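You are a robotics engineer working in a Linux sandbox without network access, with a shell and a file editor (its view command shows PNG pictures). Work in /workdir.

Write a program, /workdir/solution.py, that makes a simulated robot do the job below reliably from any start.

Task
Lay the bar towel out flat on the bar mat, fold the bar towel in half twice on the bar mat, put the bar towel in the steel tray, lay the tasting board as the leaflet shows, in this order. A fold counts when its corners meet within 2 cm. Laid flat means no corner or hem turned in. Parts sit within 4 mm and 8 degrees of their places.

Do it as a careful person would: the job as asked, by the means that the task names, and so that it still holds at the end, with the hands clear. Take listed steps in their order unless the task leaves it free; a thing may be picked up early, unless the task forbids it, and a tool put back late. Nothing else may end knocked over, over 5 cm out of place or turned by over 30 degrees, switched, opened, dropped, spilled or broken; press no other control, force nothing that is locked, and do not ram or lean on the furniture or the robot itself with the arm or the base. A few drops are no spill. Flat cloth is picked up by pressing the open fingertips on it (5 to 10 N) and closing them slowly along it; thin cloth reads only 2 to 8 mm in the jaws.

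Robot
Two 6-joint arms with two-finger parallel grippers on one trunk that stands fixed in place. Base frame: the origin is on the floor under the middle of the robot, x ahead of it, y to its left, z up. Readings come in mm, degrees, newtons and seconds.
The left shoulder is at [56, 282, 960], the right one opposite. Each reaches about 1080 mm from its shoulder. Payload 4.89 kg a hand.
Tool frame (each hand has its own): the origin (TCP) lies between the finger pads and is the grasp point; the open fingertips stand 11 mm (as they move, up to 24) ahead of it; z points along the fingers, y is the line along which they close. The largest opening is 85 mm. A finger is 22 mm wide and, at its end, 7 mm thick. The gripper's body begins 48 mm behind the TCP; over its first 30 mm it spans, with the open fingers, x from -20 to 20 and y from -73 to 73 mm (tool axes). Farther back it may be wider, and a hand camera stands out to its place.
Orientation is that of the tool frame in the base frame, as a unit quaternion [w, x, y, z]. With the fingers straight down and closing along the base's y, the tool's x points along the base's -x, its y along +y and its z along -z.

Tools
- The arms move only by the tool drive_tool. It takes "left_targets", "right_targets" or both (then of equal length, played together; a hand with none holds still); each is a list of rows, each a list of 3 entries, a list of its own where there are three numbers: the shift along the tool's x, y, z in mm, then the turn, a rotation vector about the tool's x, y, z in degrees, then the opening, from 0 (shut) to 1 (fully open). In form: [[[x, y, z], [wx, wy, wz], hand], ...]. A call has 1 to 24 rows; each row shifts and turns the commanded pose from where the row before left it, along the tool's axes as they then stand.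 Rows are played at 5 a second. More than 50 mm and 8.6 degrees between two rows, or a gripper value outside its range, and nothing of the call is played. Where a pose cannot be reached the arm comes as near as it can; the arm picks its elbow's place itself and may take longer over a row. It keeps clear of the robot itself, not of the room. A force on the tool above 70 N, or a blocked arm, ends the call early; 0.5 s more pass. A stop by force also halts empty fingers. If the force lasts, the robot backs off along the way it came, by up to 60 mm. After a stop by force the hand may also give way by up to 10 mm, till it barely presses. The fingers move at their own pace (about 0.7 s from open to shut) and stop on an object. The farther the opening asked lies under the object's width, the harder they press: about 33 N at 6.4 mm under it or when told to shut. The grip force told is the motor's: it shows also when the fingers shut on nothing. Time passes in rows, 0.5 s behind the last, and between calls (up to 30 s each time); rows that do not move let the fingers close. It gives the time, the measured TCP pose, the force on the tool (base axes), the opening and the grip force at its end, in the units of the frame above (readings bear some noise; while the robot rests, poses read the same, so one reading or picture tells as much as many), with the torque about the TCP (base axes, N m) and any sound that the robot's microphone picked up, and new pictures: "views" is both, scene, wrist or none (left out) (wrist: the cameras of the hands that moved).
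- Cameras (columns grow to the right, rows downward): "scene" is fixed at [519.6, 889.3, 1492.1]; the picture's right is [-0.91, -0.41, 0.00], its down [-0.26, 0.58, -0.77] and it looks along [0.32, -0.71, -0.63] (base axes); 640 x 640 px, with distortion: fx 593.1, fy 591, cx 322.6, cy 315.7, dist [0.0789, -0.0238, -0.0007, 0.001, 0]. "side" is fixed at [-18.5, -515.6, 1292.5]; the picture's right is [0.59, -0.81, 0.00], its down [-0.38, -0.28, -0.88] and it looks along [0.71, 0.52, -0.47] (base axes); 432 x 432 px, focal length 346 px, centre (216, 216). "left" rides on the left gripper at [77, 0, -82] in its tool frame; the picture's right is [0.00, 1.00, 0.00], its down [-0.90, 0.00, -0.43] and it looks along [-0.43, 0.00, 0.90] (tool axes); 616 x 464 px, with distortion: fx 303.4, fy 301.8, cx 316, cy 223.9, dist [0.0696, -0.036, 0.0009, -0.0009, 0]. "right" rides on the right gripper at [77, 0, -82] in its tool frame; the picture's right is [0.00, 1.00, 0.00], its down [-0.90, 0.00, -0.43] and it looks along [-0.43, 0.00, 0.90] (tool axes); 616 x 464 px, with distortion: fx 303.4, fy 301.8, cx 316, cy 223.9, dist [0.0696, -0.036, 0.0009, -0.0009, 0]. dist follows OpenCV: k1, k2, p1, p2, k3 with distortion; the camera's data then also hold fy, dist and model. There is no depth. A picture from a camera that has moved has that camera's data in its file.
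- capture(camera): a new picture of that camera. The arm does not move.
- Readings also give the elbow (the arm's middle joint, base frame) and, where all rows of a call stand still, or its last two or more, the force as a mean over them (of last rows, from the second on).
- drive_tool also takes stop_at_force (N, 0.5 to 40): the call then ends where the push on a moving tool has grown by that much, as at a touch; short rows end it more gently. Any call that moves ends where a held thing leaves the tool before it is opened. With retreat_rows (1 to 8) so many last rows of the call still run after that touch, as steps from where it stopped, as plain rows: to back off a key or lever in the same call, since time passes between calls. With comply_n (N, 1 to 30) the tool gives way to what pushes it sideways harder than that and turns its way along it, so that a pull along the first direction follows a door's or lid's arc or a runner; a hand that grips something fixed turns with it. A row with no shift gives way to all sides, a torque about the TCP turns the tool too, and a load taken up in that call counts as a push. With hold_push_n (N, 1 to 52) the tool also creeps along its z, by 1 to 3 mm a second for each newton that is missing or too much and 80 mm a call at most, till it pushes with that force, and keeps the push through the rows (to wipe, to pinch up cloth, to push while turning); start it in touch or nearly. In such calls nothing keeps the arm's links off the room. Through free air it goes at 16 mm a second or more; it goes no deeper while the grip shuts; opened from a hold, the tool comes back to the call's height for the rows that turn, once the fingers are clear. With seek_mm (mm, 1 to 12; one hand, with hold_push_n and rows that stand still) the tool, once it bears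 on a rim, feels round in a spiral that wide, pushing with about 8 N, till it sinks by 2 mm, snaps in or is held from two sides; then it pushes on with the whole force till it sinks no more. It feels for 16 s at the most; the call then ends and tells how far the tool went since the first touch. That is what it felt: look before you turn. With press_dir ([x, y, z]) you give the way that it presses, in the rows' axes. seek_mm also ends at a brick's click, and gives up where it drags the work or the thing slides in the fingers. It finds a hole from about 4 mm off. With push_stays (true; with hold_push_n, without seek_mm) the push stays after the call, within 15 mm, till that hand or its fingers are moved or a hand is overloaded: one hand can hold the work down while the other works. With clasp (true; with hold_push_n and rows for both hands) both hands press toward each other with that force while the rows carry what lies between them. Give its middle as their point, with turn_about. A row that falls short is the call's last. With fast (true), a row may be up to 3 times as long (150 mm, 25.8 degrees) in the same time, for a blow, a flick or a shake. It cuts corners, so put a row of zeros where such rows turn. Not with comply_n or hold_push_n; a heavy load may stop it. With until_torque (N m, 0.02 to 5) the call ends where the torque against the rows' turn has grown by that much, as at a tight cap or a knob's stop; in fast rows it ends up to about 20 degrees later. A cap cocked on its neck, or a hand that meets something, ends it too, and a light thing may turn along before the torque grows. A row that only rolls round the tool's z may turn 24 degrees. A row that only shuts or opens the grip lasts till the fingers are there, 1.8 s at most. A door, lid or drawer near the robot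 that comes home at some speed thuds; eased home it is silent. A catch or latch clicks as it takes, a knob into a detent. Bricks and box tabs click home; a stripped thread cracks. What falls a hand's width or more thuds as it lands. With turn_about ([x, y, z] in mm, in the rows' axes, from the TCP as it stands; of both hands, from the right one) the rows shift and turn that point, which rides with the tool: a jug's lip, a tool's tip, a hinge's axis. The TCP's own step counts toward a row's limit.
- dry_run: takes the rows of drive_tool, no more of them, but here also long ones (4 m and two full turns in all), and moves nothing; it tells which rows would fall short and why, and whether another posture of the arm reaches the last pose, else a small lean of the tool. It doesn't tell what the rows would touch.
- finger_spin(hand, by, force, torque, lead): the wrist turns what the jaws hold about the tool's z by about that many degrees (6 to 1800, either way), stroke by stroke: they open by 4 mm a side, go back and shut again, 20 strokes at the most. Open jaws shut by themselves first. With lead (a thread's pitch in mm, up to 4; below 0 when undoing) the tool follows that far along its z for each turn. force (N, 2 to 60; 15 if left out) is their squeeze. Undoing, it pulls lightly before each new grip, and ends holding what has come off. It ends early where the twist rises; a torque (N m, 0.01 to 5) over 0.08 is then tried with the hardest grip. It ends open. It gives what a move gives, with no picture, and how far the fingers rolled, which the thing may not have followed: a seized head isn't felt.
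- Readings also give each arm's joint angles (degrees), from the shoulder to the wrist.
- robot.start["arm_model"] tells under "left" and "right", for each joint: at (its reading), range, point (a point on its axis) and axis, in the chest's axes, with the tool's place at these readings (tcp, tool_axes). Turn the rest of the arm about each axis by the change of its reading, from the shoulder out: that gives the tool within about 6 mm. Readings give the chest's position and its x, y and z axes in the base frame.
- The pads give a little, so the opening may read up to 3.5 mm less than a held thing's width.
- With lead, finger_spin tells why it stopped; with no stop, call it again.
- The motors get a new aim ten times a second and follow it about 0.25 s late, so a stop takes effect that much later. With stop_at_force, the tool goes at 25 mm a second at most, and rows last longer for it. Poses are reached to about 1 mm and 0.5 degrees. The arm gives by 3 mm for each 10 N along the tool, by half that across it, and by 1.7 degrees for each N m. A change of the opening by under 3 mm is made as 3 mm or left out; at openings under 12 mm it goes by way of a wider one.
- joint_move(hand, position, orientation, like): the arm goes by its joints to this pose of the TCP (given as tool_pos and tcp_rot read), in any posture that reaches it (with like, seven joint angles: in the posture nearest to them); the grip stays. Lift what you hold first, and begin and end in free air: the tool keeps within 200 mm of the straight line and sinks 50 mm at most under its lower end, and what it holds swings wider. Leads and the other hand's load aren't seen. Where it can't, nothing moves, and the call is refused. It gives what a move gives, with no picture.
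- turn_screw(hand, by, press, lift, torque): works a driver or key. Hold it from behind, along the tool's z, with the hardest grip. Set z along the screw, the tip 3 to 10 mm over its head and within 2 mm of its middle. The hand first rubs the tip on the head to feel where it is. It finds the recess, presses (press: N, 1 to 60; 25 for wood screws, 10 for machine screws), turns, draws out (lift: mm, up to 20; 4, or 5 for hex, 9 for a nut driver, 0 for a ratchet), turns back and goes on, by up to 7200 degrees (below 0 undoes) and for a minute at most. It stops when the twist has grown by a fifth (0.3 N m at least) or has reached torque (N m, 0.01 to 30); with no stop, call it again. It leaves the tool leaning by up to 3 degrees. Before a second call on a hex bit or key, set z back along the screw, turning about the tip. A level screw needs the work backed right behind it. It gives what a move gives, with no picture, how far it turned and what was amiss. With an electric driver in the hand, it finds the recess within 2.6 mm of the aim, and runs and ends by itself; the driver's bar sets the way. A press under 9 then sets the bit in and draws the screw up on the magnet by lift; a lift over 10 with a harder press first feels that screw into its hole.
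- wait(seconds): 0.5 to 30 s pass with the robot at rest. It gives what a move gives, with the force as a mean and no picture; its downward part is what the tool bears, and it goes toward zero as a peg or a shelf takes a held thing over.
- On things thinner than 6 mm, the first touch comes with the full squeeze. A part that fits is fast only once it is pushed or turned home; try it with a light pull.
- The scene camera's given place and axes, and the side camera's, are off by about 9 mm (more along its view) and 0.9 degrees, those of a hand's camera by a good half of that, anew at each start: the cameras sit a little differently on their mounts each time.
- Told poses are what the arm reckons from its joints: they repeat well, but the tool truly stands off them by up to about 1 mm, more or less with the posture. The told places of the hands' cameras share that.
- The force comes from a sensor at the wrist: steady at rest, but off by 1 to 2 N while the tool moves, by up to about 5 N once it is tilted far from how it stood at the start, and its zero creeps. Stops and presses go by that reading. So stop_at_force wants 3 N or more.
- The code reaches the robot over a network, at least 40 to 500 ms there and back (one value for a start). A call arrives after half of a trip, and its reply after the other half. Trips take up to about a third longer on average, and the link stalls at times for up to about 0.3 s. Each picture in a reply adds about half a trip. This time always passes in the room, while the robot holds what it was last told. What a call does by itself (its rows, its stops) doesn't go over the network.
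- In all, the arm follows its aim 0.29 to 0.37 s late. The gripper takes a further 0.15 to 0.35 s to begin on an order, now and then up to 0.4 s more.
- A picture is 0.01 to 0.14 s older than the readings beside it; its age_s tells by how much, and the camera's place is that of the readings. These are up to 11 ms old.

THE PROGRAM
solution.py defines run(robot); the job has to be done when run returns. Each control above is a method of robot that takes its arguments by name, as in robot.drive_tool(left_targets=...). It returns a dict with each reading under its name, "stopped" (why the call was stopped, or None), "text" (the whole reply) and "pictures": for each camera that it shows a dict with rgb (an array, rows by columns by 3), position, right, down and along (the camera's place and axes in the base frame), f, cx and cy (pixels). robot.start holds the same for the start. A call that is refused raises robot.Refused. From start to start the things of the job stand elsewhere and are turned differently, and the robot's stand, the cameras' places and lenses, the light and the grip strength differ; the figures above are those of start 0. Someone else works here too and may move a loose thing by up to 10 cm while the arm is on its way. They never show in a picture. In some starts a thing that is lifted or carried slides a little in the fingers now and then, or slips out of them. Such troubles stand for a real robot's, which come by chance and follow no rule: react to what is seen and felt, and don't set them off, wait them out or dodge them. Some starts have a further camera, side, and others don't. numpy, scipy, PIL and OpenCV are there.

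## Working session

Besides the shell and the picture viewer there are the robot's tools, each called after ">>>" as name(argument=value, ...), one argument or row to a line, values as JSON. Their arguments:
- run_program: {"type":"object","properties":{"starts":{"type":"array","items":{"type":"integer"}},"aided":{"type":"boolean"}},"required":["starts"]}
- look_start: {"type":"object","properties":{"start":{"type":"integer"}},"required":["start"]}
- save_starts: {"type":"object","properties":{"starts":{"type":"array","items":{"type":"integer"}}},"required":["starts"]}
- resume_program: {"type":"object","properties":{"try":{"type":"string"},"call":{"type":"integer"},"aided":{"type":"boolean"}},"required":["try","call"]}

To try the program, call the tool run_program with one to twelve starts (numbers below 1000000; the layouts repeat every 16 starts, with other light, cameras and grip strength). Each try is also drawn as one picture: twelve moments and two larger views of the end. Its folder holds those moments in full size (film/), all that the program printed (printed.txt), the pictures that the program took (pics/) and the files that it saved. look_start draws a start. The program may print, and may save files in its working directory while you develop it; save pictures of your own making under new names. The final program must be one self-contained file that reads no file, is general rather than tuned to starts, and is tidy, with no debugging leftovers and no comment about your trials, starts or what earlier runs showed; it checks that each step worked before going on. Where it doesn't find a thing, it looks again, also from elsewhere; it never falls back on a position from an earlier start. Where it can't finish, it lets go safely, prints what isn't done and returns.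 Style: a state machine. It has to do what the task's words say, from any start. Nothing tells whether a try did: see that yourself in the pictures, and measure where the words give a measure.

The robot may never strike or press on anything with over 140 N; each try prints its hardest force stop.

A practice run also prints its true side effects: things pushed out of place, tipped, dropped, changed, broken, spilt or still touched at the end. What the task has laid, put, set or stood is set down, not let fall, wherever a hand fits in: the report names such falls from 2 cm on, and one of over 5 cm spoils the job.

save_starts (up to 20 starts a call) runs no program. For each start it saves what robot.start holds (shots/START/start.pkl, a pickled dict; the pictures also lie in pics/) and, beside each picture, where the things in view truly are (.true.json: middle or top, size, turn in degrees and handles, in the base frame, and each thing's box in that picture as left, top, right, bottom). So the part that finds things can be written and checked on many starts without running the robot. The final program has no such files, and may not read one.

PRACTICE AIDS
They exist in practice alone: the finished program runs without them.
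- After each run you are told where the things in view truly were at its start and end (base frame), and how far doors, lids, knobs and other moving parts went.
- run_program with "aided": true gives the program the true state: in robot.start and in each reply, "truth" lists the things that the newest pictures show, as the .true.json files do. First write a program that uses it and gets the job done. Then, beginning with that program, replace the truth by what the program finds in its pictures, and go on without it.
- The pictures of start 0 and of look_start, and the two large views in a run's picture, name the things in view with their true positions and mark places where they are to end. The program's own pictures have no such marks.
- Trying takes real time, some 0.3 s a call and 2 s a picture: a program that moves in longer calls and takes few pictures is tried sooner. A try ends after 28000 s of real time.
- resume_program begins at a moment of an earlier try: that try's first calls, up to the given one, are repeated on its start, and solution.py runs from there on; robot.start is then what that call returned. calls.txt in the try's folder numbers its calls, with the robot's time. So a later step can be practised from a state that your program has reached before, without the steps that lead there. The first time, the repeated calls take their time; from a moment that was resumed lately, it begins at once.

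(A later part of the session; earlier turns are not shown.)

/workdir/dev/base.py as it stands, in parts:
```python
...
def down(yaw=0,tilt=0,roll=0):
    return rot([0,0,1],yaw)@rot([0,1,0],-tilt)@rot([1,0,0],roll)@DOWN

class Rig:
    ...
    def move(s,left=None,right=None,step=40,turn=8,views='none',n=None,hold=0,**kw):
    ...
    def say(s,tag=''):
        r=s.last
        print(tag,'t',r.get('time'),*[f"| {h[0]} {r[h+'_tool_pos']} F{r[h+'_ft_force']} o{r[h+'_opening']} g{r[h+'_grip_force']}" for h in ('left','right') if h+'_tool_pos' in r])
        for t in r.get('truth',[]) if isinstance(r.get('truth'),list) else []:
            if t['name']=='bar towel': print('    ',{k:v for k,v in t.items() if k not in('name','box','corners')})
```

>>> run_program(
  starts=[0],
  aided=true,
)

```text
start 0: the program ran to its end; ended at 37 s after 11 calls; force stops 0; side effects: bar towel is still touched; picture: runs/002_start0/film.png
truly, at the start (base frame, mm): bar towel middle [945.0, -341.0, 761.0], its own corners [[885.0, -362.0, 741.0], [950.0, -431.0, 759.0], [985.0, -422.0, 744.0], [872.0, -274.0, 741.0]], 20% lying open; bar mat top [800.0, -10.0, 744.0], turned -90.0 degrees; towel tray top [725.0, -375.0, 744.0], turned -90.0 degrees; yellow taster glass middle [897.0, 330.0, 776.0], turned -69.0 degrees; yellow name block middle [850.0, 413.0, 756.0], turned -92.0 degrees; red taster glass middle [783.0, 565.0, 776.0], turned -75.0 degrees; red name block middle [839.0, 244.0, 756.0], turned -122.0 degrees; black taster glass middle [905.0, 250.0, 776.0], turned -104.0 degrees; black name block middle [809.0, 465.0, 756.0], turned -112.0 degrees; blue taster glass middle [928.0, 400.0, 776.0], turned -86.0 degrees; blue name block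 middle [807.0, 364.0, 756.0], turned -97.0 degrees; tasting board middle [705.0, 370.0, 755.0], turned -90.0 degrees; steel tray middle [725.0, -375.0, 751.0], turned -90.0 degrees
truly, at the end (base frame, mm): bar towel middle [811.0, -105.0, 960.0], its own corners [[797.0, -83.0, 852.0], [822.0, -159.0, 774.0], [726.0, -114.0, 935.0], [786.0, -98.0, 1146.0]], 15% lying open; bar mat top [800.0, -10.0, 744.0], turned -90.0 degrees; towel tray top [725.0, -375.0, 744.0], turned -90.0 degrees; yellow taster glass middle [897.0, 330.0, 776.0], turned -69.0 degrees; yellow name block middle [850.0, 413.0, 756.0], turned -92.0 degrees; red taster glass middle [783.0, 565.0, 776.0], turned -75.0 degrees; red name block middle [839.0, 244.0, 756.0], turned -122.0 degrees; black taster glass middle [905.0, 250.0, 776.0], turned -104.0 degrees; black name block middle [809.0, 465.0, 756.0], turned -112.0 degrees; blue taster glass middle [928.0, 400.0, 776.0], turned -86.0 degrees; blue name block middle [807.0, 364.0, 756.0], turned -97.0 degrees; tasting board middle [705.0, 370.0, 755.0], turned -90.0 degrees
806.0, -96.0, 961.0], 'top_z': 1161.0, 'own_corners': [[788.0, -69.0, 854.0], [812.0, -136.0, 771.0], [731.0, -122.0, 936.0], [786.0, -97.0, 1146.0]], 'lies_open': 0.14}
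148.88355612754822
174.45987033843994
taken ['stopped', 'text', 'taken', 'truth', 'pictures']
177.36135601997375
{'stopped': None, 'text': 'right hand would fall short: row 1 (row 1: joint 3 at its end (1 is at the shoulder); short by 543.0 mm and 0.0 degrees; no clear posture reaches the last pose from here)', 'right hand would fall short': 'row 1 (row 1: joint 3 at its end (1 is at the shoulder); short by 543.0 mm and 0.0 degrees; no clear posture reaches the last pose from here)', 'truth': [{'name': 'bar towel', 'centre': [811.0, -106.0, 960.0], 'corners': [[767.0, -45.0, 928.0], [725.0, -115.0, 935.0], [870.0, -143.0, 810.0], [860.0, -50.0, 851.0]], 'top_z': 1160.0, 'own_corners': [[796.0, -84.0, 852.0], [821.0, -160.0, 774.0], [725.0, -115.0, 935.0], [786.0, -98.0, 1146.0]], 'lies_open': 0.15}, {'name': 'bar mat', 'top': [800.0, -10.0, 744.0], 'size': [430.0, 370.0], 'yaw': -90.0}, {'name': 'towel tray', 'top': [725.0, -375.0, 744.0], 'size': [234.0, 184.0], 'yaw': -90.0}, {'name': 'yellow taster glass', 'centre': [897.0, 330.0, 776.0], 'size': [47.0, 47.0, 72.0], 'yaw': -69.0, 'tilt': 0, 'foot_top_z': [740.0, 812.0]}, {'name': 'yellow name block', 'centre': [850.0, 413.0, 756.0], 'size': [45.0, 13.0, 32.0], 'yaw': -92.0, 'tilt': 0, 'foot_top_z': [740.0, 772.0]}, {'name': 'red taster glass', 'centre': [783.0, 565.0, 776.0], 'size': [47.0, 47.0, 72.0], 'yaw': -75.0, 'tilt': 0, 'foot_top_z': [740.0, 812.0]}, {'name': 'red name block', 'centre': [839.0, 244.0, 756.0], 'size': [45.0, 13.0, 32.0], 'yaw': -122.0, 'tilt': 0, 'foot_top_z': [740.0, 772.0]}, {'name': 'black taster glass', 'centre': [905.0, 250.0, 776.0], 'size': [47.0, 47.0, 72.0], 'yaw': -104.0, 'tilt': 0, 'foot_top_z': [740.0, 812.0]}, {'name': 'black name block', 'centre': [809.0, 465.0, 756.0], 'size': [45.0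, 13.0, 32.0], 'yaw': -112.0, 'tilt': 0, 'foot_top_z': [740.0, 772.0]}, {'name': 'blue taster glass', 'centre': [928.0, 400.0, 776.0], 'size': [47.0, 47.0, 72.0], 'yaw': -86.0, 'tilt': 0, 'foot_top_z': [740.0, 812.0]}, {'name': 'blue name block', 'centre': [807.0, 364.0, 756.0], 'size': [45.0, 13.0, 32.0], 'yaw': -97.0, 'tilt': 0, 'foot_top_z': [740.0, 772.0]}, {'name': 'tasting board', 'centre': [705.0, 370.0, 755.0], 'size': [270.0, 110.0, 30.0], 'yaw': -90.0, 'tilt': 0, 'foot_top_z': [740.0, 770.0]}], 'pictures': {}}
```

```bash
cd /workdir; ls -R runs | head -70; cut -c1-600 runs/002_start0/printed.txt; cat runs/002_start0/calls.txt | cut -c1-200
```

```text
runs:
002_start0

runs/002_start0:
calls.txt
film
film.png
pics
printed.txt
solution.py

runs/002_start0/film:
00_0s.png
01_7s.png
02_7s.png
03_12s.png
04_12s.png
05_21s.png
06_21s.png
07_29s.png
08_29s.png
09_32s.png
10_32s.png
11_37s.png

runs/002_start0/pics:
000_left.json
000_left.png
000_right.json
000_right.png
000_scene.json
000_scene.png
000_side.json
000_side.png
001_left.json
001_left.png
001_right.json
001_right.png
002_left.json
002_left.png
002_right.json
002_right.png
004_left.json
004_left.png
004_right.json
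004_right.png
009_right.json
009_right.png
010_right.json
010_right.png
010_scene.json
010_scene.png
011_left.json
011_left.png
011_right.json
011_right.png
011_scene.json
011_scene.png
013_left.json
013_left.png
/workdir/runs/002_start0 ['.link', 'solution.py', 'printed.txt', 'pics'] True
<class 'list'> ['stopped', 'text', 'time', 'left_tool_pos', 'left_tcp_rot', 'left_ft_force', 'left_wrist_torque', 'left_opening', 'left_grip_force', 'left_joint angles', 'left_elbow', 'right_tool_pos', 'right_tcp_rot', 'right_ft_force', 'right_wrist_torque', 'right_opening', 'right_grip_force', 'right_joint angles', 'right_elbow', 'chest position', 'chest axes', 'truth', 'pictures', 'arm_model']
a t 3.0 | l [760.3, 370.1, 950.0] F[-0.3, 0.2, 0.2] o85.1 g0.1 | r [899.8, -340.5, 899.4] F[0.1, -0.4, 0.6] o85.1 g0.0
     {'centre': [945.0, -341.0, 761.0], 'top_z': 805.0, 'own_corners': [[885.0, -362.0, 741.0], [950.0, -431.0, 759.0], [985.0, -422.0, 744.0], [872.0, -274.0, 741.0]], 'lies_open': 0.2}
8.569766283035278
time: 3.0
left_tool_pos: [760.3, 370.1, 950.0]
left_tcp_rot: [0.0, 0.0, 1.0, 0.0]
left_ft_force: [-0.3, 0.2, 0.2]
left_wrist_torque: [-0.03, -0.05, -0.01]
left_opening: 85.1
left_grip_force: 0.1
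left_joint angles: [-6.9, 31.2, 0.0, 78.4, 109.6, 90.0, -7.0]
left_elbow: [280.0, 439.9, 1323.0]
right_tool_pos: [899.8, -340.5, 899.4]
right_tcp_rot: [-0.002, 0.0, 1.0, 0.0]
right_ft_force: [0.1, -0.4, 0.6]
right_wrist_torque: [0.07, 0.02, 0.06]
right_opening: 85.1
right_grip_force: 0.0
right_joint angles: [-3.7, 54.7, 0.0, 44.7, 99.2, 90.0, -3.8]
right_elbow: [406.9, -435.9, 1206.1]
left joints allow a turn about the tool's z of: [160.0, -180.0]
right joints allow a turn about the tool's z of: [170.0, -170.0]
chest position: [-0.1, 0.0, 960.3]
chest axes: [[1.0, 0.0, 0.0002], [0.0, 1.0, 0.0], [-0.0002, 0.0, 1.0]]
['stopped', 'text', 'time', 'left_tool_pos', 'left_tcp_rot', 'left_ft_force', 'left_wrist_torque', 'left_opening', 'left_grip_force', 'left_joint angles', 'left_elbow', 'right_tool_pos', 'right_tcp_rot', 'right_ft_force', 'right_wrist_torque', 'right_opening', 'right_grip_force', 'right_joint angles', 'right_elbow', "left joints allow a turn about the tool's z of", "right joints allow a turn about the tool's z of", 'chest position', 'chest axes', 'truth', 'pictures']
[{'name': 'bar towel', 'centre': [945.0, -341.0, 761.0], 'corners': [[973.0, -240.0, 746.0], [872.0, -274.0, 741.0], [936.0, -432.0, 753.0], [985.0, -422.0, 744.0]], 'top_z': 805.0, 'own_corners': [[885.0, -362.0, 741.0], [950.0, -431.0, 759.0], [985.0, -422.0, 744.0], [872.0, -274.0, 741.0]], 'lies_open': 0.2}, {'name': 'bar mat', 'top': [800.0, -10.0, 744.0], 'size': [430.0, 370.0], 'yaw': -90.0}, {'name': 'towel tray', 'top': [725.0, -375.0, 744.0], 'size': [234.0, 184.0], 'yaw': -90.0}, {'name': 'yellow taster glass', 'centre': [897.0, 330.0, 776.0], 'size': [47.0, 47.0, 72.0], 'yaw': -69.
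b t 6.7 | l [879.5, 330.1, 949.6] F[-0.7, 0.5, -0.2] o85.1 g0.0 | r [900.1, -340.0, 900.5] F[0.0, 0.0, 0.1] o85.1 g0.0
     {'centre': [945.0, -341.0, 761.0], 'top_z': 805.0, 'own_corners': [[885.0, -362.0, 741.0], [950.0, -431.0, 759.0], [985.0, -422.0, 744.0], [872.0, -274.0, 741.0]], 'lies_open': 0.2}
18.503652811050415
c t 12.4 | l [700.3, 371.1, 830.3] F[0.3, 0.1, 0.3] o85.1 g0.1 | r [879.8, -340.1, 900.4] F[0.1, -0.4, 0.1] o85.1 g0.0
     {'centre': [945.0, -341.0, 761.0], 'top_z': 805.0, 'own_corners': [[885.0, -362.0, 741.0], [950.0, -431.0, 759.0], [985.0, -422.0, 744.0], [872.0, -274.0, 741.0]], 'lies_open': 0.2}
33.349212408065796
d t 16.0 | l [600.3, 299.6, 999.4] F[0.2, 0.2, -0.2] o85.1 g0.1 | r [880.3, -284.9, 849.6] F[0.0, -0.2, 0.3] o42.2 g0.1
     {'centre': [945.0, -341.0, 761.0], 'top_z': 805.0, 'own_corners': [[885.0, -362.0, 741.0], [950.0, -431.0, 759.0], [985.0, -422.0, 744.0], [872.0, -274.0, 741.0]], 'lies_open': 0.2}
41.43148231506348
STOPPED stopped in row 3 (right hand): the force on the tool changed by as much as was asked; the commanded pose now lies on the row's line, as far along as the tool got
e t 20.7 | l [600.4, 299.6, 999.4] F[0.4, 0.7, -0.2] o85.1 g0.1 | r [880.8, -284.9, 763.4] F[-0.2, -0.1, 2.0] o42.2 g0.1
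     {'centre': [945.0, -341.0, 761.0], 'top_z': 805.0, 'own_corners': [[885.0, -362.0, 741.0], [950.0, -431.0, 759.0], [985.0, -422.0, 744.0], [871.0, -274.0, 741.0]], 'lies_open': 0.2}
55.506999015808105
time: 20.7
left_tool_pos: [600.4, 299.6, 999.4]
left_tcp_rot: [-0.002, 0.001, 1.0, 0.0]
left_ft_force: [0.4, 0.7, -0.2]
left_wrist_torque: [-0.1, 0.05, 0.0]
left_opening: 85.1
left_grip_force: 0.1
left_joint angles: [-1.4, 9.7, 0.0, 100.8, 110.2, 90.0, -1.5]
left_elbow: [131.0, 415.1, 1379.0]
right_tool_pos: [880.8, -284.9, 763.4]
right_tcp_rot: [0.001, 0.001, 1.0, 0.001]
right_ft_force: [-0.2, -0.1, 2.0]
right_wrist_torque: [0.02, -0.03, 0.02]
right_opening: 42.2
right_grip_force: 0.1
right_joint angles: [0.1, 59.7, 0.0, 55.9, 115.6, 89.9, 0.1]
right_elbow: [427.0, -413.0, 1174.0]
right joints allow a turn about the tool's z of: [170.0, -170.0]
chest position: [0.0, 0.0, 960.3]
chest axes: [[1.0, 0.0, 0.0], [0.0, 1.0, 0.0], [0.0, 0.0, 1.0]]
stopped in row 3 (right hand): the force on the tool changed by as much as was asked; the commanded pose now lies on the row's line, as far along as the tool got
f t 25.4 | l [600.3, 299.6, 999.5] F[-0.1, 0.5, -0.2] o85.1 g0.1 | r [880.8, -285.3, 765.0] F[-0.7, -1.2, 5.7] o1.9 g32.6
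     {'centre': [943.0, -341.0, 760.0], 'top_z': 802.0, 'own_corners': [[885.0, -362.0, 741.0], [950.0, -431.0, 759.0], [990.0, -421.0, 743.0], [881.0, -285.0, 742.0]], 'lies_open': 0.19}
88.34728527069092
time: 25.4
left_tool_pos: [600.3, 299.6, 999.5]
left_tcp_rot: [-0.002, 0.001, 1.0, 0.0]
left_ft_force: [-0.1, 0.5, -0.2]
left_mean force: [0.24, 0.51, -0.25]
left_wrist_torque: [-0.07, -0.01, -0.01]
left_opening: 85.1
left_grip_force: 0.1
left_joint angles: [-1.4, 9.7, 0.0, 100.8, 110.2, 90.0, -1.5]
left_elbow: [131.0, 415.1, 1379.0]
right_tool_pos: [880.8, -285.3, 765.0]
right_tcp_rot: [0.004, -0.001, 1.0, -0.002]
right_ft_force: [-0.7, -1.2, 5.7]
right_mean force: [-0.32, -1.37, 6.29]
right_wrist_torque: [0.05, -0.08, 0.03]
right_opening: 1.9
right_grip_force: 32.6
right_joint angles: [0.1, 59.5, 0.0, 56.1, 116.0, 90.2, 0.0]
right_elbow: [426.0, -412.1, 1176.1]
right joints allow a turn about the tool's z of: [170.0, -170.0]
chest position: [-0.2, 0.0, 960.3]
chest axes: [[1.0, 0.0, 0.0002], [0.0, 1.0, 0.0], [-0.0002, 0.0, 1.0]]
g t 28.6 | l [600.4, 299.5, 999.4] F[0.4, 0.4, 0.1] o85.1 g0.1 | r [820.6, -287.2, 1012.3] F[0.0, -0.3, -0.4] o1.9 g32.5
     {'centre': [866.0, -321.0, 823.0], 'top_z': 1004.0, 'own_corners': [[879.0, -374.0, 741.0], [895.0, -427.0, 773.0], [743.0, -271.0, 785.0], [820.0, -287.0, 989.0]], 'lies_open': 0.19}
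117.83780884742737
h t 32.1 | l [685.4, 257.8, 1000.2] F[-1.3, -0.2, -0.2] o85.1 g0.1 | r [786.1, -97.9, 1169.6] F[0.1, -0.7, 0.0] o1.9 g32.9
     {'centre': [806.0, -96.0, 961.0], 'top_z': 1161.0, 'own_corners': [[788.0, -69.0, 854.0], [812.0, -136.0, 771.0], [731.0, -122.0, 936.0], [786.0, -97.0, 1146.0]], 'lies_open': 0.14}
148.88355612754822
174.45987033843994
taken ['stopped', 'text', 'taken', 'truth', 'pictures']
177.36135601997375
{'stopped': None, 'text': 'right hand would fall short: row 1 (row 1: joint 3 at its end (1 is at the shoulder); short by 543.0 mm and 0.0 degrees; no clear posture reaches the last pose from here)', 'right hand would fall short': 'row 1 (row 1: joint 3 at its end (1 is at the shoulder); short by 543.0 mm and 0.0 degrees; no clear posture reaches the last pose from here)', 'truth': [{'name': 'bar towel', 'centre': [811.0, -106.0, 960.0], 'corners': [[767.0, -45.0, 928.0], [725.0, -115.0, 935.0], [870.0, -143.0, 810.0], [860.0, -50.0, 851.0]], 'top_z': 1160.0, 'own_corners': [[796.0, -84.0, 852
1 3.0 s drive_tool
2 6.7 s drive_tool
3 12.4 s drive_tool
4 16.0 s drive_tool
5 20.7 s drive_tool
6 25.4 s drive_tool
7 28.6 s drive_tool
8 32.1 s drive_tool
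9 36.3 s wait
10 36.5 s capture
11 36.9 s dry_run
```

View /workdir/runs/002_start0/film.png

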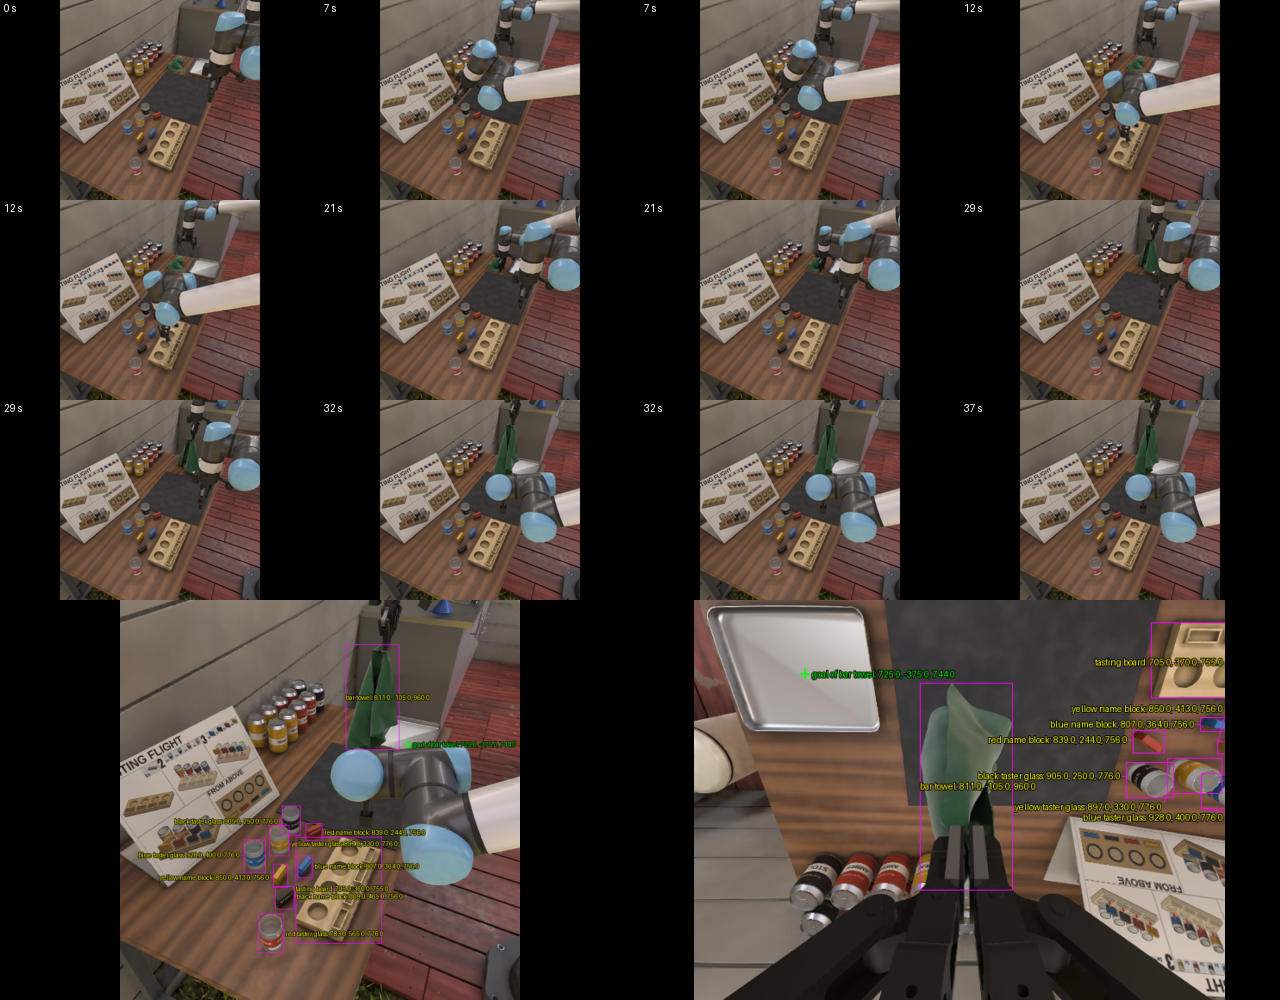

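```bash
cd /workdir; cat > dev/mont.py <<'E'
import sys,os
from PIL import Image,ImageDraw
def mont(files,out,cols=3,scale=1.0,crop=None):
    ims=[]
    for f in files:
        im=Image.open(f).convert('RGB')
        if crop: im=im.crop(crop)
        if scale!=1: im=im.resize((int(im.width*scale),int(im.height*scale)),Image.LANCZOS)
        ImageDraw.Draw(im).text((3,3),'/'.join(f.split('/')[-3::2]),fill=(255,255,0)); ims.append(im)
    w=max(i.width for i in ims); h=max(i.height for i in ims); rows=-(-len(ims)//cols)
    M=Image.new('RGB',(w*min(cols,len(ims)),h*rows))
    for k,i in enumerate(ims): M.paste(i,((k%cols)*w,(k//cols)*h))
    M.save(out)
if __name__=='__main__':
    a=sys.argv[1:]; o={}
    while a[0].startswith('-'):
        k=a.pop(0); v=a.pop(0)
        if k=='-c': o['cols']=int(v)
        if k=='-s': o['scale']=float(v)
        if k=='-r': o['crop']=tuple(map(int,v.split(',')))
        if k=='-o': o['out']=v
    o.setdefault('out','/workdir/view/m.png'); mont(a,**o)
E
P=runs/002_start0/pics; python3 dev/mont.py $P/001_right.png $P/002_right.png $P/009_right.png $P/002_left.png $P/004_left.png $P/013_left.png
```

```text
(no output)
```

View /workdir/view/m.png

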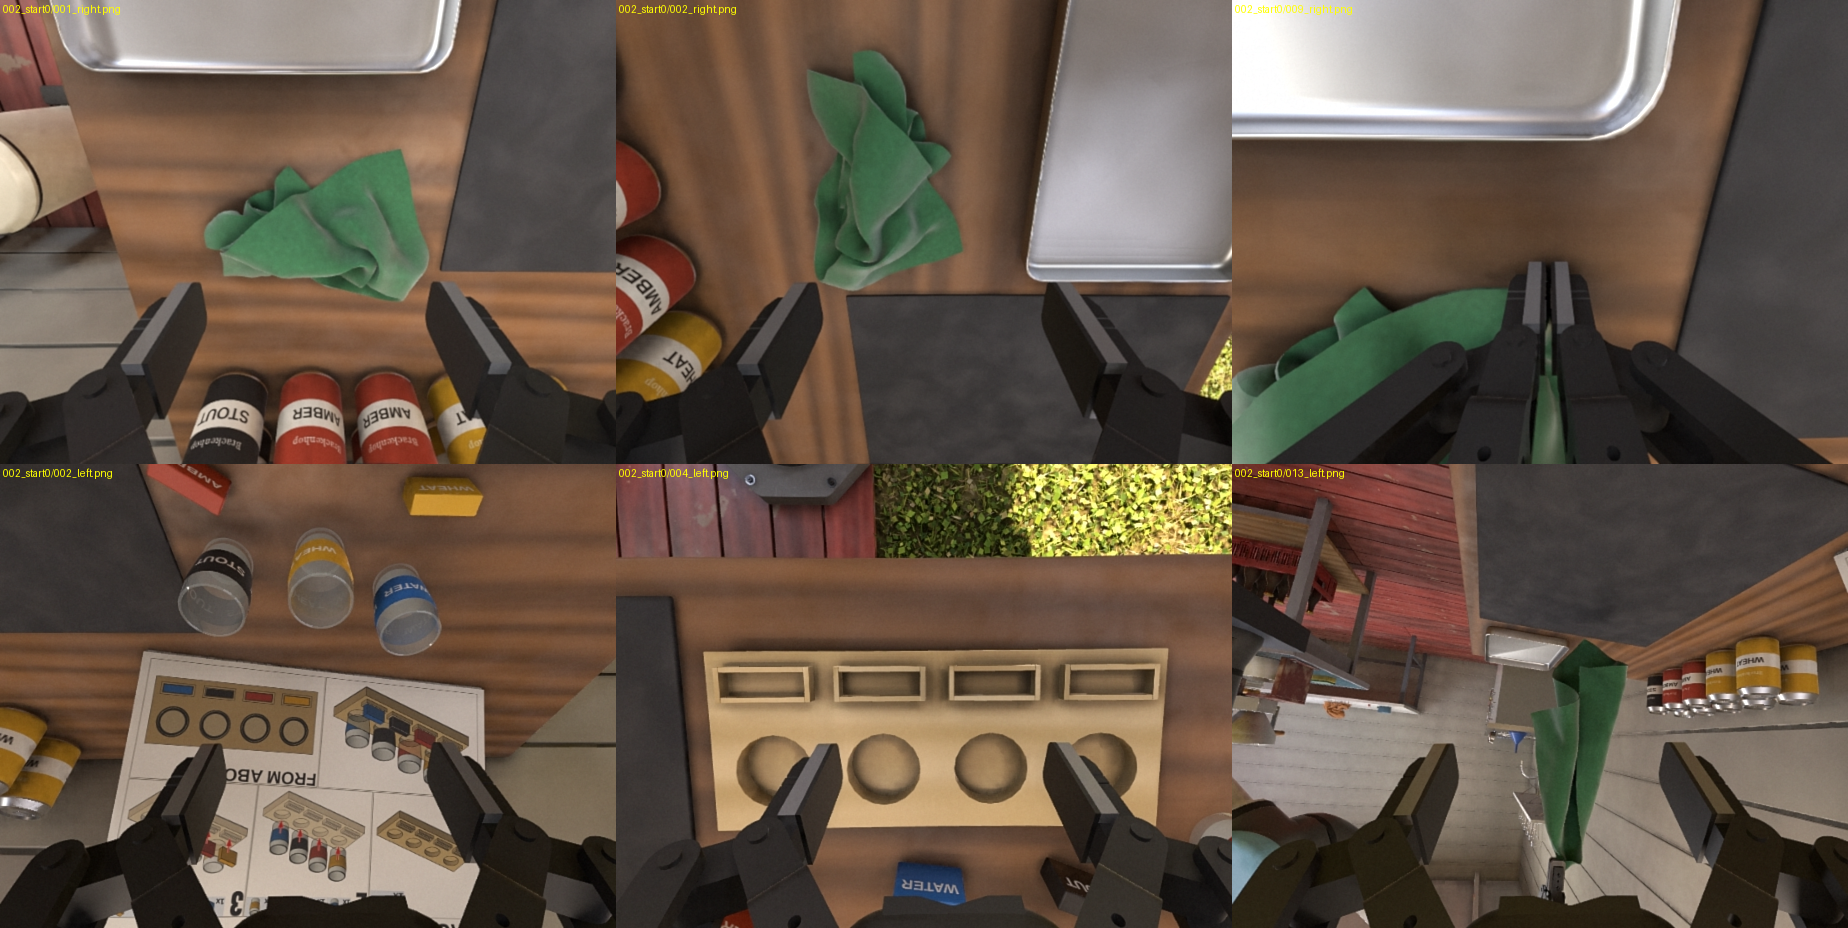

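```bash
cd /workdir; cat >> dev/base.py <<'E'

class Kin:
    def __init__(s,start,hand):
        m=start['arm_model'][hand]; keep=[i for i,r in enumerate(m['range']) if r[1]>r[0]]
        s.keep=keep
        C=np.array(start['chest axes'],float).T; c=np.array(start['chest position'],float)
        s.at=np.array(m['at'])[keep]; s.rng=np.array(m['range'])[keep]
        s.pt=np.array(m['point'])[keep]@C.T+c; s.ax=np.array(m['axis'])[keep]@C.T
        s.ax/=np.linalg.norm(s.ax,axis=1)[:,None]
        s.tcp=C@np.array(m['tcp'])+c; s.R=Rot.from_matrix(C@np.array(m['tool_axes']).T).as_matrix()
    def fk(s,q):
        R=np.eye(3); t=np.zeros(3); P=[];A=[]
        for i in range(6):
            P.append(R@s.pt[i]+t); A.append(R@s.ax[i])
            Ri=cv2.Rodrigues(s.ax[i]*math.radians(q[i]-s.at[i]))[0]
            t=t+R@(s.pt[i]-Ri@s.pt[i]); R=R@Ri
        return R@s.tcp+t,R@s.R,np.array(P),np.array(A)
    def ik(s,p,R,q=None):
        q=np.array(s.at if q is None else q,float)
        for it in range(60):
            p1,R1,P,A=s.fk(q)
            e=np.r_[p-p1,300*cv2.Rodrigues(R@R1.T)[0].ravel()]
            if np.linalg.norm(e)<0.05: break
            J=np.vstack([np.cross(A,p1-P).T,300*A.T])
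            d=np.degrees(np.linalg.solve(J.T@J+25*np.eye(6),J.T@e))
            q=np.clip(q+d*min(1,20/np.abs(d).max()),s.rng[:,0]+2,s.rng[:,1]-2)
        return q,float(np.linalg.norm(e))
E
python3 - <<'E'
import sys,pickle; sys.path.insert(0,'dev')
from base import *
st=pickle.load(open('shots/0/start.pkl','rb'))
L=Kin(st,'left');R=Kin(st,'right')
np.set_printoptions(precision=0,suppress=True,linewidth=150)
print(R.ik(np.array([780,-60,1200.]),down()),R.ik(np.array([786,-98,1169.6]),down()), R.ik(np.array([880.8,-284.9,763.4]),down()))
for name,Rm in (('down',down()),('tilt20',down(0,20)),('tilt45',down(0,45)),('y30t45',down(30,45)),('y45t60',down(45,60)),('y45t90',down(45,90)),('y90t45',down(90,45))):
  print(name)
  for y in (-160,0,150):
    out=[]
    for z in (760,900,1050,1150,1250):
        xs=[x for x in range(600,1150,20) if R.ik(np.array([x,y,z],float),Rm)[1]<1]
        out.append((z,max(xs) if xs else None))
    print('  y',y,out)
E
```

```text
(array([ 16., 110.,   4., -64.,  89.,  18.]), 991.3908289711768) (array([14., 57.,  4., 56., 90., 14.]), 46.503886797056346) (array([  0.,  60.,  56., 116.,  90.,   0.]), 0.01054079977845129)
down
  y -160 [(760, 940), (900, 920), (1050, 860), (1150, 820), (1250, 740)]
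  y 0 [(760, 880), (900, 860), (1050, 800), (1150, 740), (1250, 640)]
  y 150 [(760, 780), (900, 760), (1050, 680), (1150, 620), (1250, None)]
tilt20
  y -160 [(760, 1020), (900, 1000), (1050, 960), (1150, 920), (1250, 860)]
  y 0 [(760, 960), (900, 940), (1050, 900), (1150, 840), (1250, 780)]
  y 150 [(760, 860), (900, 840), (1050, 800), (1150, 720), (1250, 640)]
tilt45
  y -160 [(760, 1080), (900, 1080), (1050, 1060), (1150, 1020), (1250, 980)]
  y 0 [(760, 1000), (900, 1020), (1050, 1000), (1150, 960), (1250, 900)]
  y 150 [(760, 920), (900, 920), (1050, 900), (1150, 840), (1250, 780)]
y30t45
  y -160 [(760, 1080), (900, 1080), (1050, 1060), (1150, 1020), (1250, 980)]
  y 0 [(760, 1020), (900, 1040), (1050, 1000), (1150, 980), (1250, 920)]
  y 150 [(760, 940), (900, 960), (1050, 920), (1150, 900), (1250, 840)]
y45t60
  y -160 [(760, 1060), (900, 1080), (1050, 1080), (1150, 1040), (1250, 1020)]
  y 0 [(760, 1020), (900, 1040), (1050, 1020), (1150, 1000), (1250, 960)]
  y 150 [(760, 960), (900, 980), (1050, 960), (1150, 940), (1250, 900)]
y45t90
  y -160 [(760, 980), (900, 1020), (1050, 1040), (1150, 1040), (1250, 1020)]
  y 0 [(760, 960), (900, 1000), (1050, 1020), (1150, 1000), (1250, 980)]
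  y 150 [(760, 880), (900, 920), (1050, 940), (1150, 940), (1250, 920)]
y90t45
  y -160 [(760, 980), (900, 960), (1050, 920), (1150, 880), (1250, 820)]
  y 0 [(760, 940), (900, 940), (1050, 900), (1150, 860), (1250, 800)]
  y 150 [(760, 880), (900, 880), (1050, 840), (1150, 800), (1250, 740)]
```

```bash
cd /workdir; cat >> dev/base.py <<'E'

import os
def start_no(): return int(os.getcwd().split('start')[-1].split('_')[0])
def corners(g):
    for t in g.last.get('truth',[]):
        if t['name']=='bar towel': return np.array(t['own_corners'],float)
def pinch(g,h,xy,R,o=0.4,z=744,above=40,force=6):
    zt=R[:,2]; tip=np.array([xy[0],xy[1],z]); p=tip-22*zt
    g.move(**{h:dict(p=p+[0,0,above],R=R,o=o)})
    g.move(**{h:dict(p=p+[0,0,8])})
    g.move(**{h:dict(p=p+[0,0,-12])},stop_at_force=4,step=5)
    r=g.move(**{h:dict(o=0)},n=5,hold=1,hold_push_n=force); g.say('pinch')
    return r
E
cat > solution.py <<'E'
import sys,os,time
sys.path.insert(0,'/workdir/dev')
from base import *
np.set_printoptions(precision=0,suppress=True)
def run(robot):
    g=Rig(robot); t0=time.time(); S=start_no()
    g.move(left=dict(p=[600,300,1000]),right=dict(p=[850,-285,900]))
    pinch(g,'right',[880,-285],down(),o=0.5,z=740)
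    g.move(right=dict(p=[840,-290,1050]),step=40)
    if S in (4,14):
        g.move(right=dict(p=[720,-90,1165]),left=dict(p=[600,110,930],R=down(-55,80)),hold=4,views='both'); g.say('hang')
        c=corners(g); A=g.pose['right'][0]
        adj=sorted(range(4),key=lambda i:-c[i,2])[1:3]
        k=max(adj,key=lambda i:np.linalg.norm(c[i,:2]-A[:2]))
        ang=np.degrees(np.arctan2(c[k,1]-A[1],c[k,0]-A[0])); yaw=(125-ang+180)%360-180
        print('ang',ang,yaw)
        g.move(right=dict(R=down(np.clip(yaw,-150,150))),left=dict(),hold=5,views='both'); g.say('turned')
        c=corners(g); R=down(-55,80)
        p=c[k]+[0,0,5]-R[:,2]*5
        g.move(left=dict(p=p-R[:,2]*70,R=R,o=0.6),views='wrist'); g.say('pre')
        g.move(left=dict(p=p),views='wrist'); g.say('at')
        g.move(left=dict(o=0),hold=2,views='wrist'); g.say('shut')
        g.move(left=dict(p=[760,110,1060],R=down(-90,20)),right=dict(p=[760,-130,1060]),step=25,hold=2,views='both'); g.say('spread')
        robot.capture(camera='side')
        for i in range(6):
            r=g.move(left=dict(d=[0,10,0])); g.say('pull')
            if abs(r['left_ft_force'][1])>3: break
        g.move(left=dict(d=[0,0,0]),right=dict(),views='both')
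    else:
        if S==10:
            g.move(right=dict(p=[930,-130,1130],R=down(0,20)),hold=3,views='scene'); g.say('hang')
            g.move(right=dict(p=[640,100,790],R=down(0,0)),step=25); g.say('laid')
        else:
            g.move(right=dict(p=[800,-190,1130]),hold=3,views='scene'); g.say('hang')
            g.move(right=dict(p=[740,-40,900]),step=25)
            g.move(right=dict(p=[680,160,790]),step=25); g.say('laid')
        g.move(right=dict(o=0.5),hold=2)
        g.move(right=dict(p=[745,-50,1115],o=1),views='both'); g.say('look')
        c=corners(g)[1]; m=corners(g).mean(0); d=(m-c)[:2]; d/=np.linalg.norm(d)
        pinch(g,'right',c[:2]+d*12,down(),o=0.4,above=60)
        g.move(right=dict(p=[800,-190,1130]),hold=3,views='both'); g.say('hang')
        g.move(right=dict(p=[740,-40,900]),step=25)
        g.move(right=dict(p=[680,160,790]),step=25); g.say('laid')
        g.move(right=dict(o=0.5),hold=2)
        g.move(right=dict(p=[745,-50,1115],o=1),views='both'); g.say('look')
    print('real',time.time()-t0)
E
```

```text
(no output)
```

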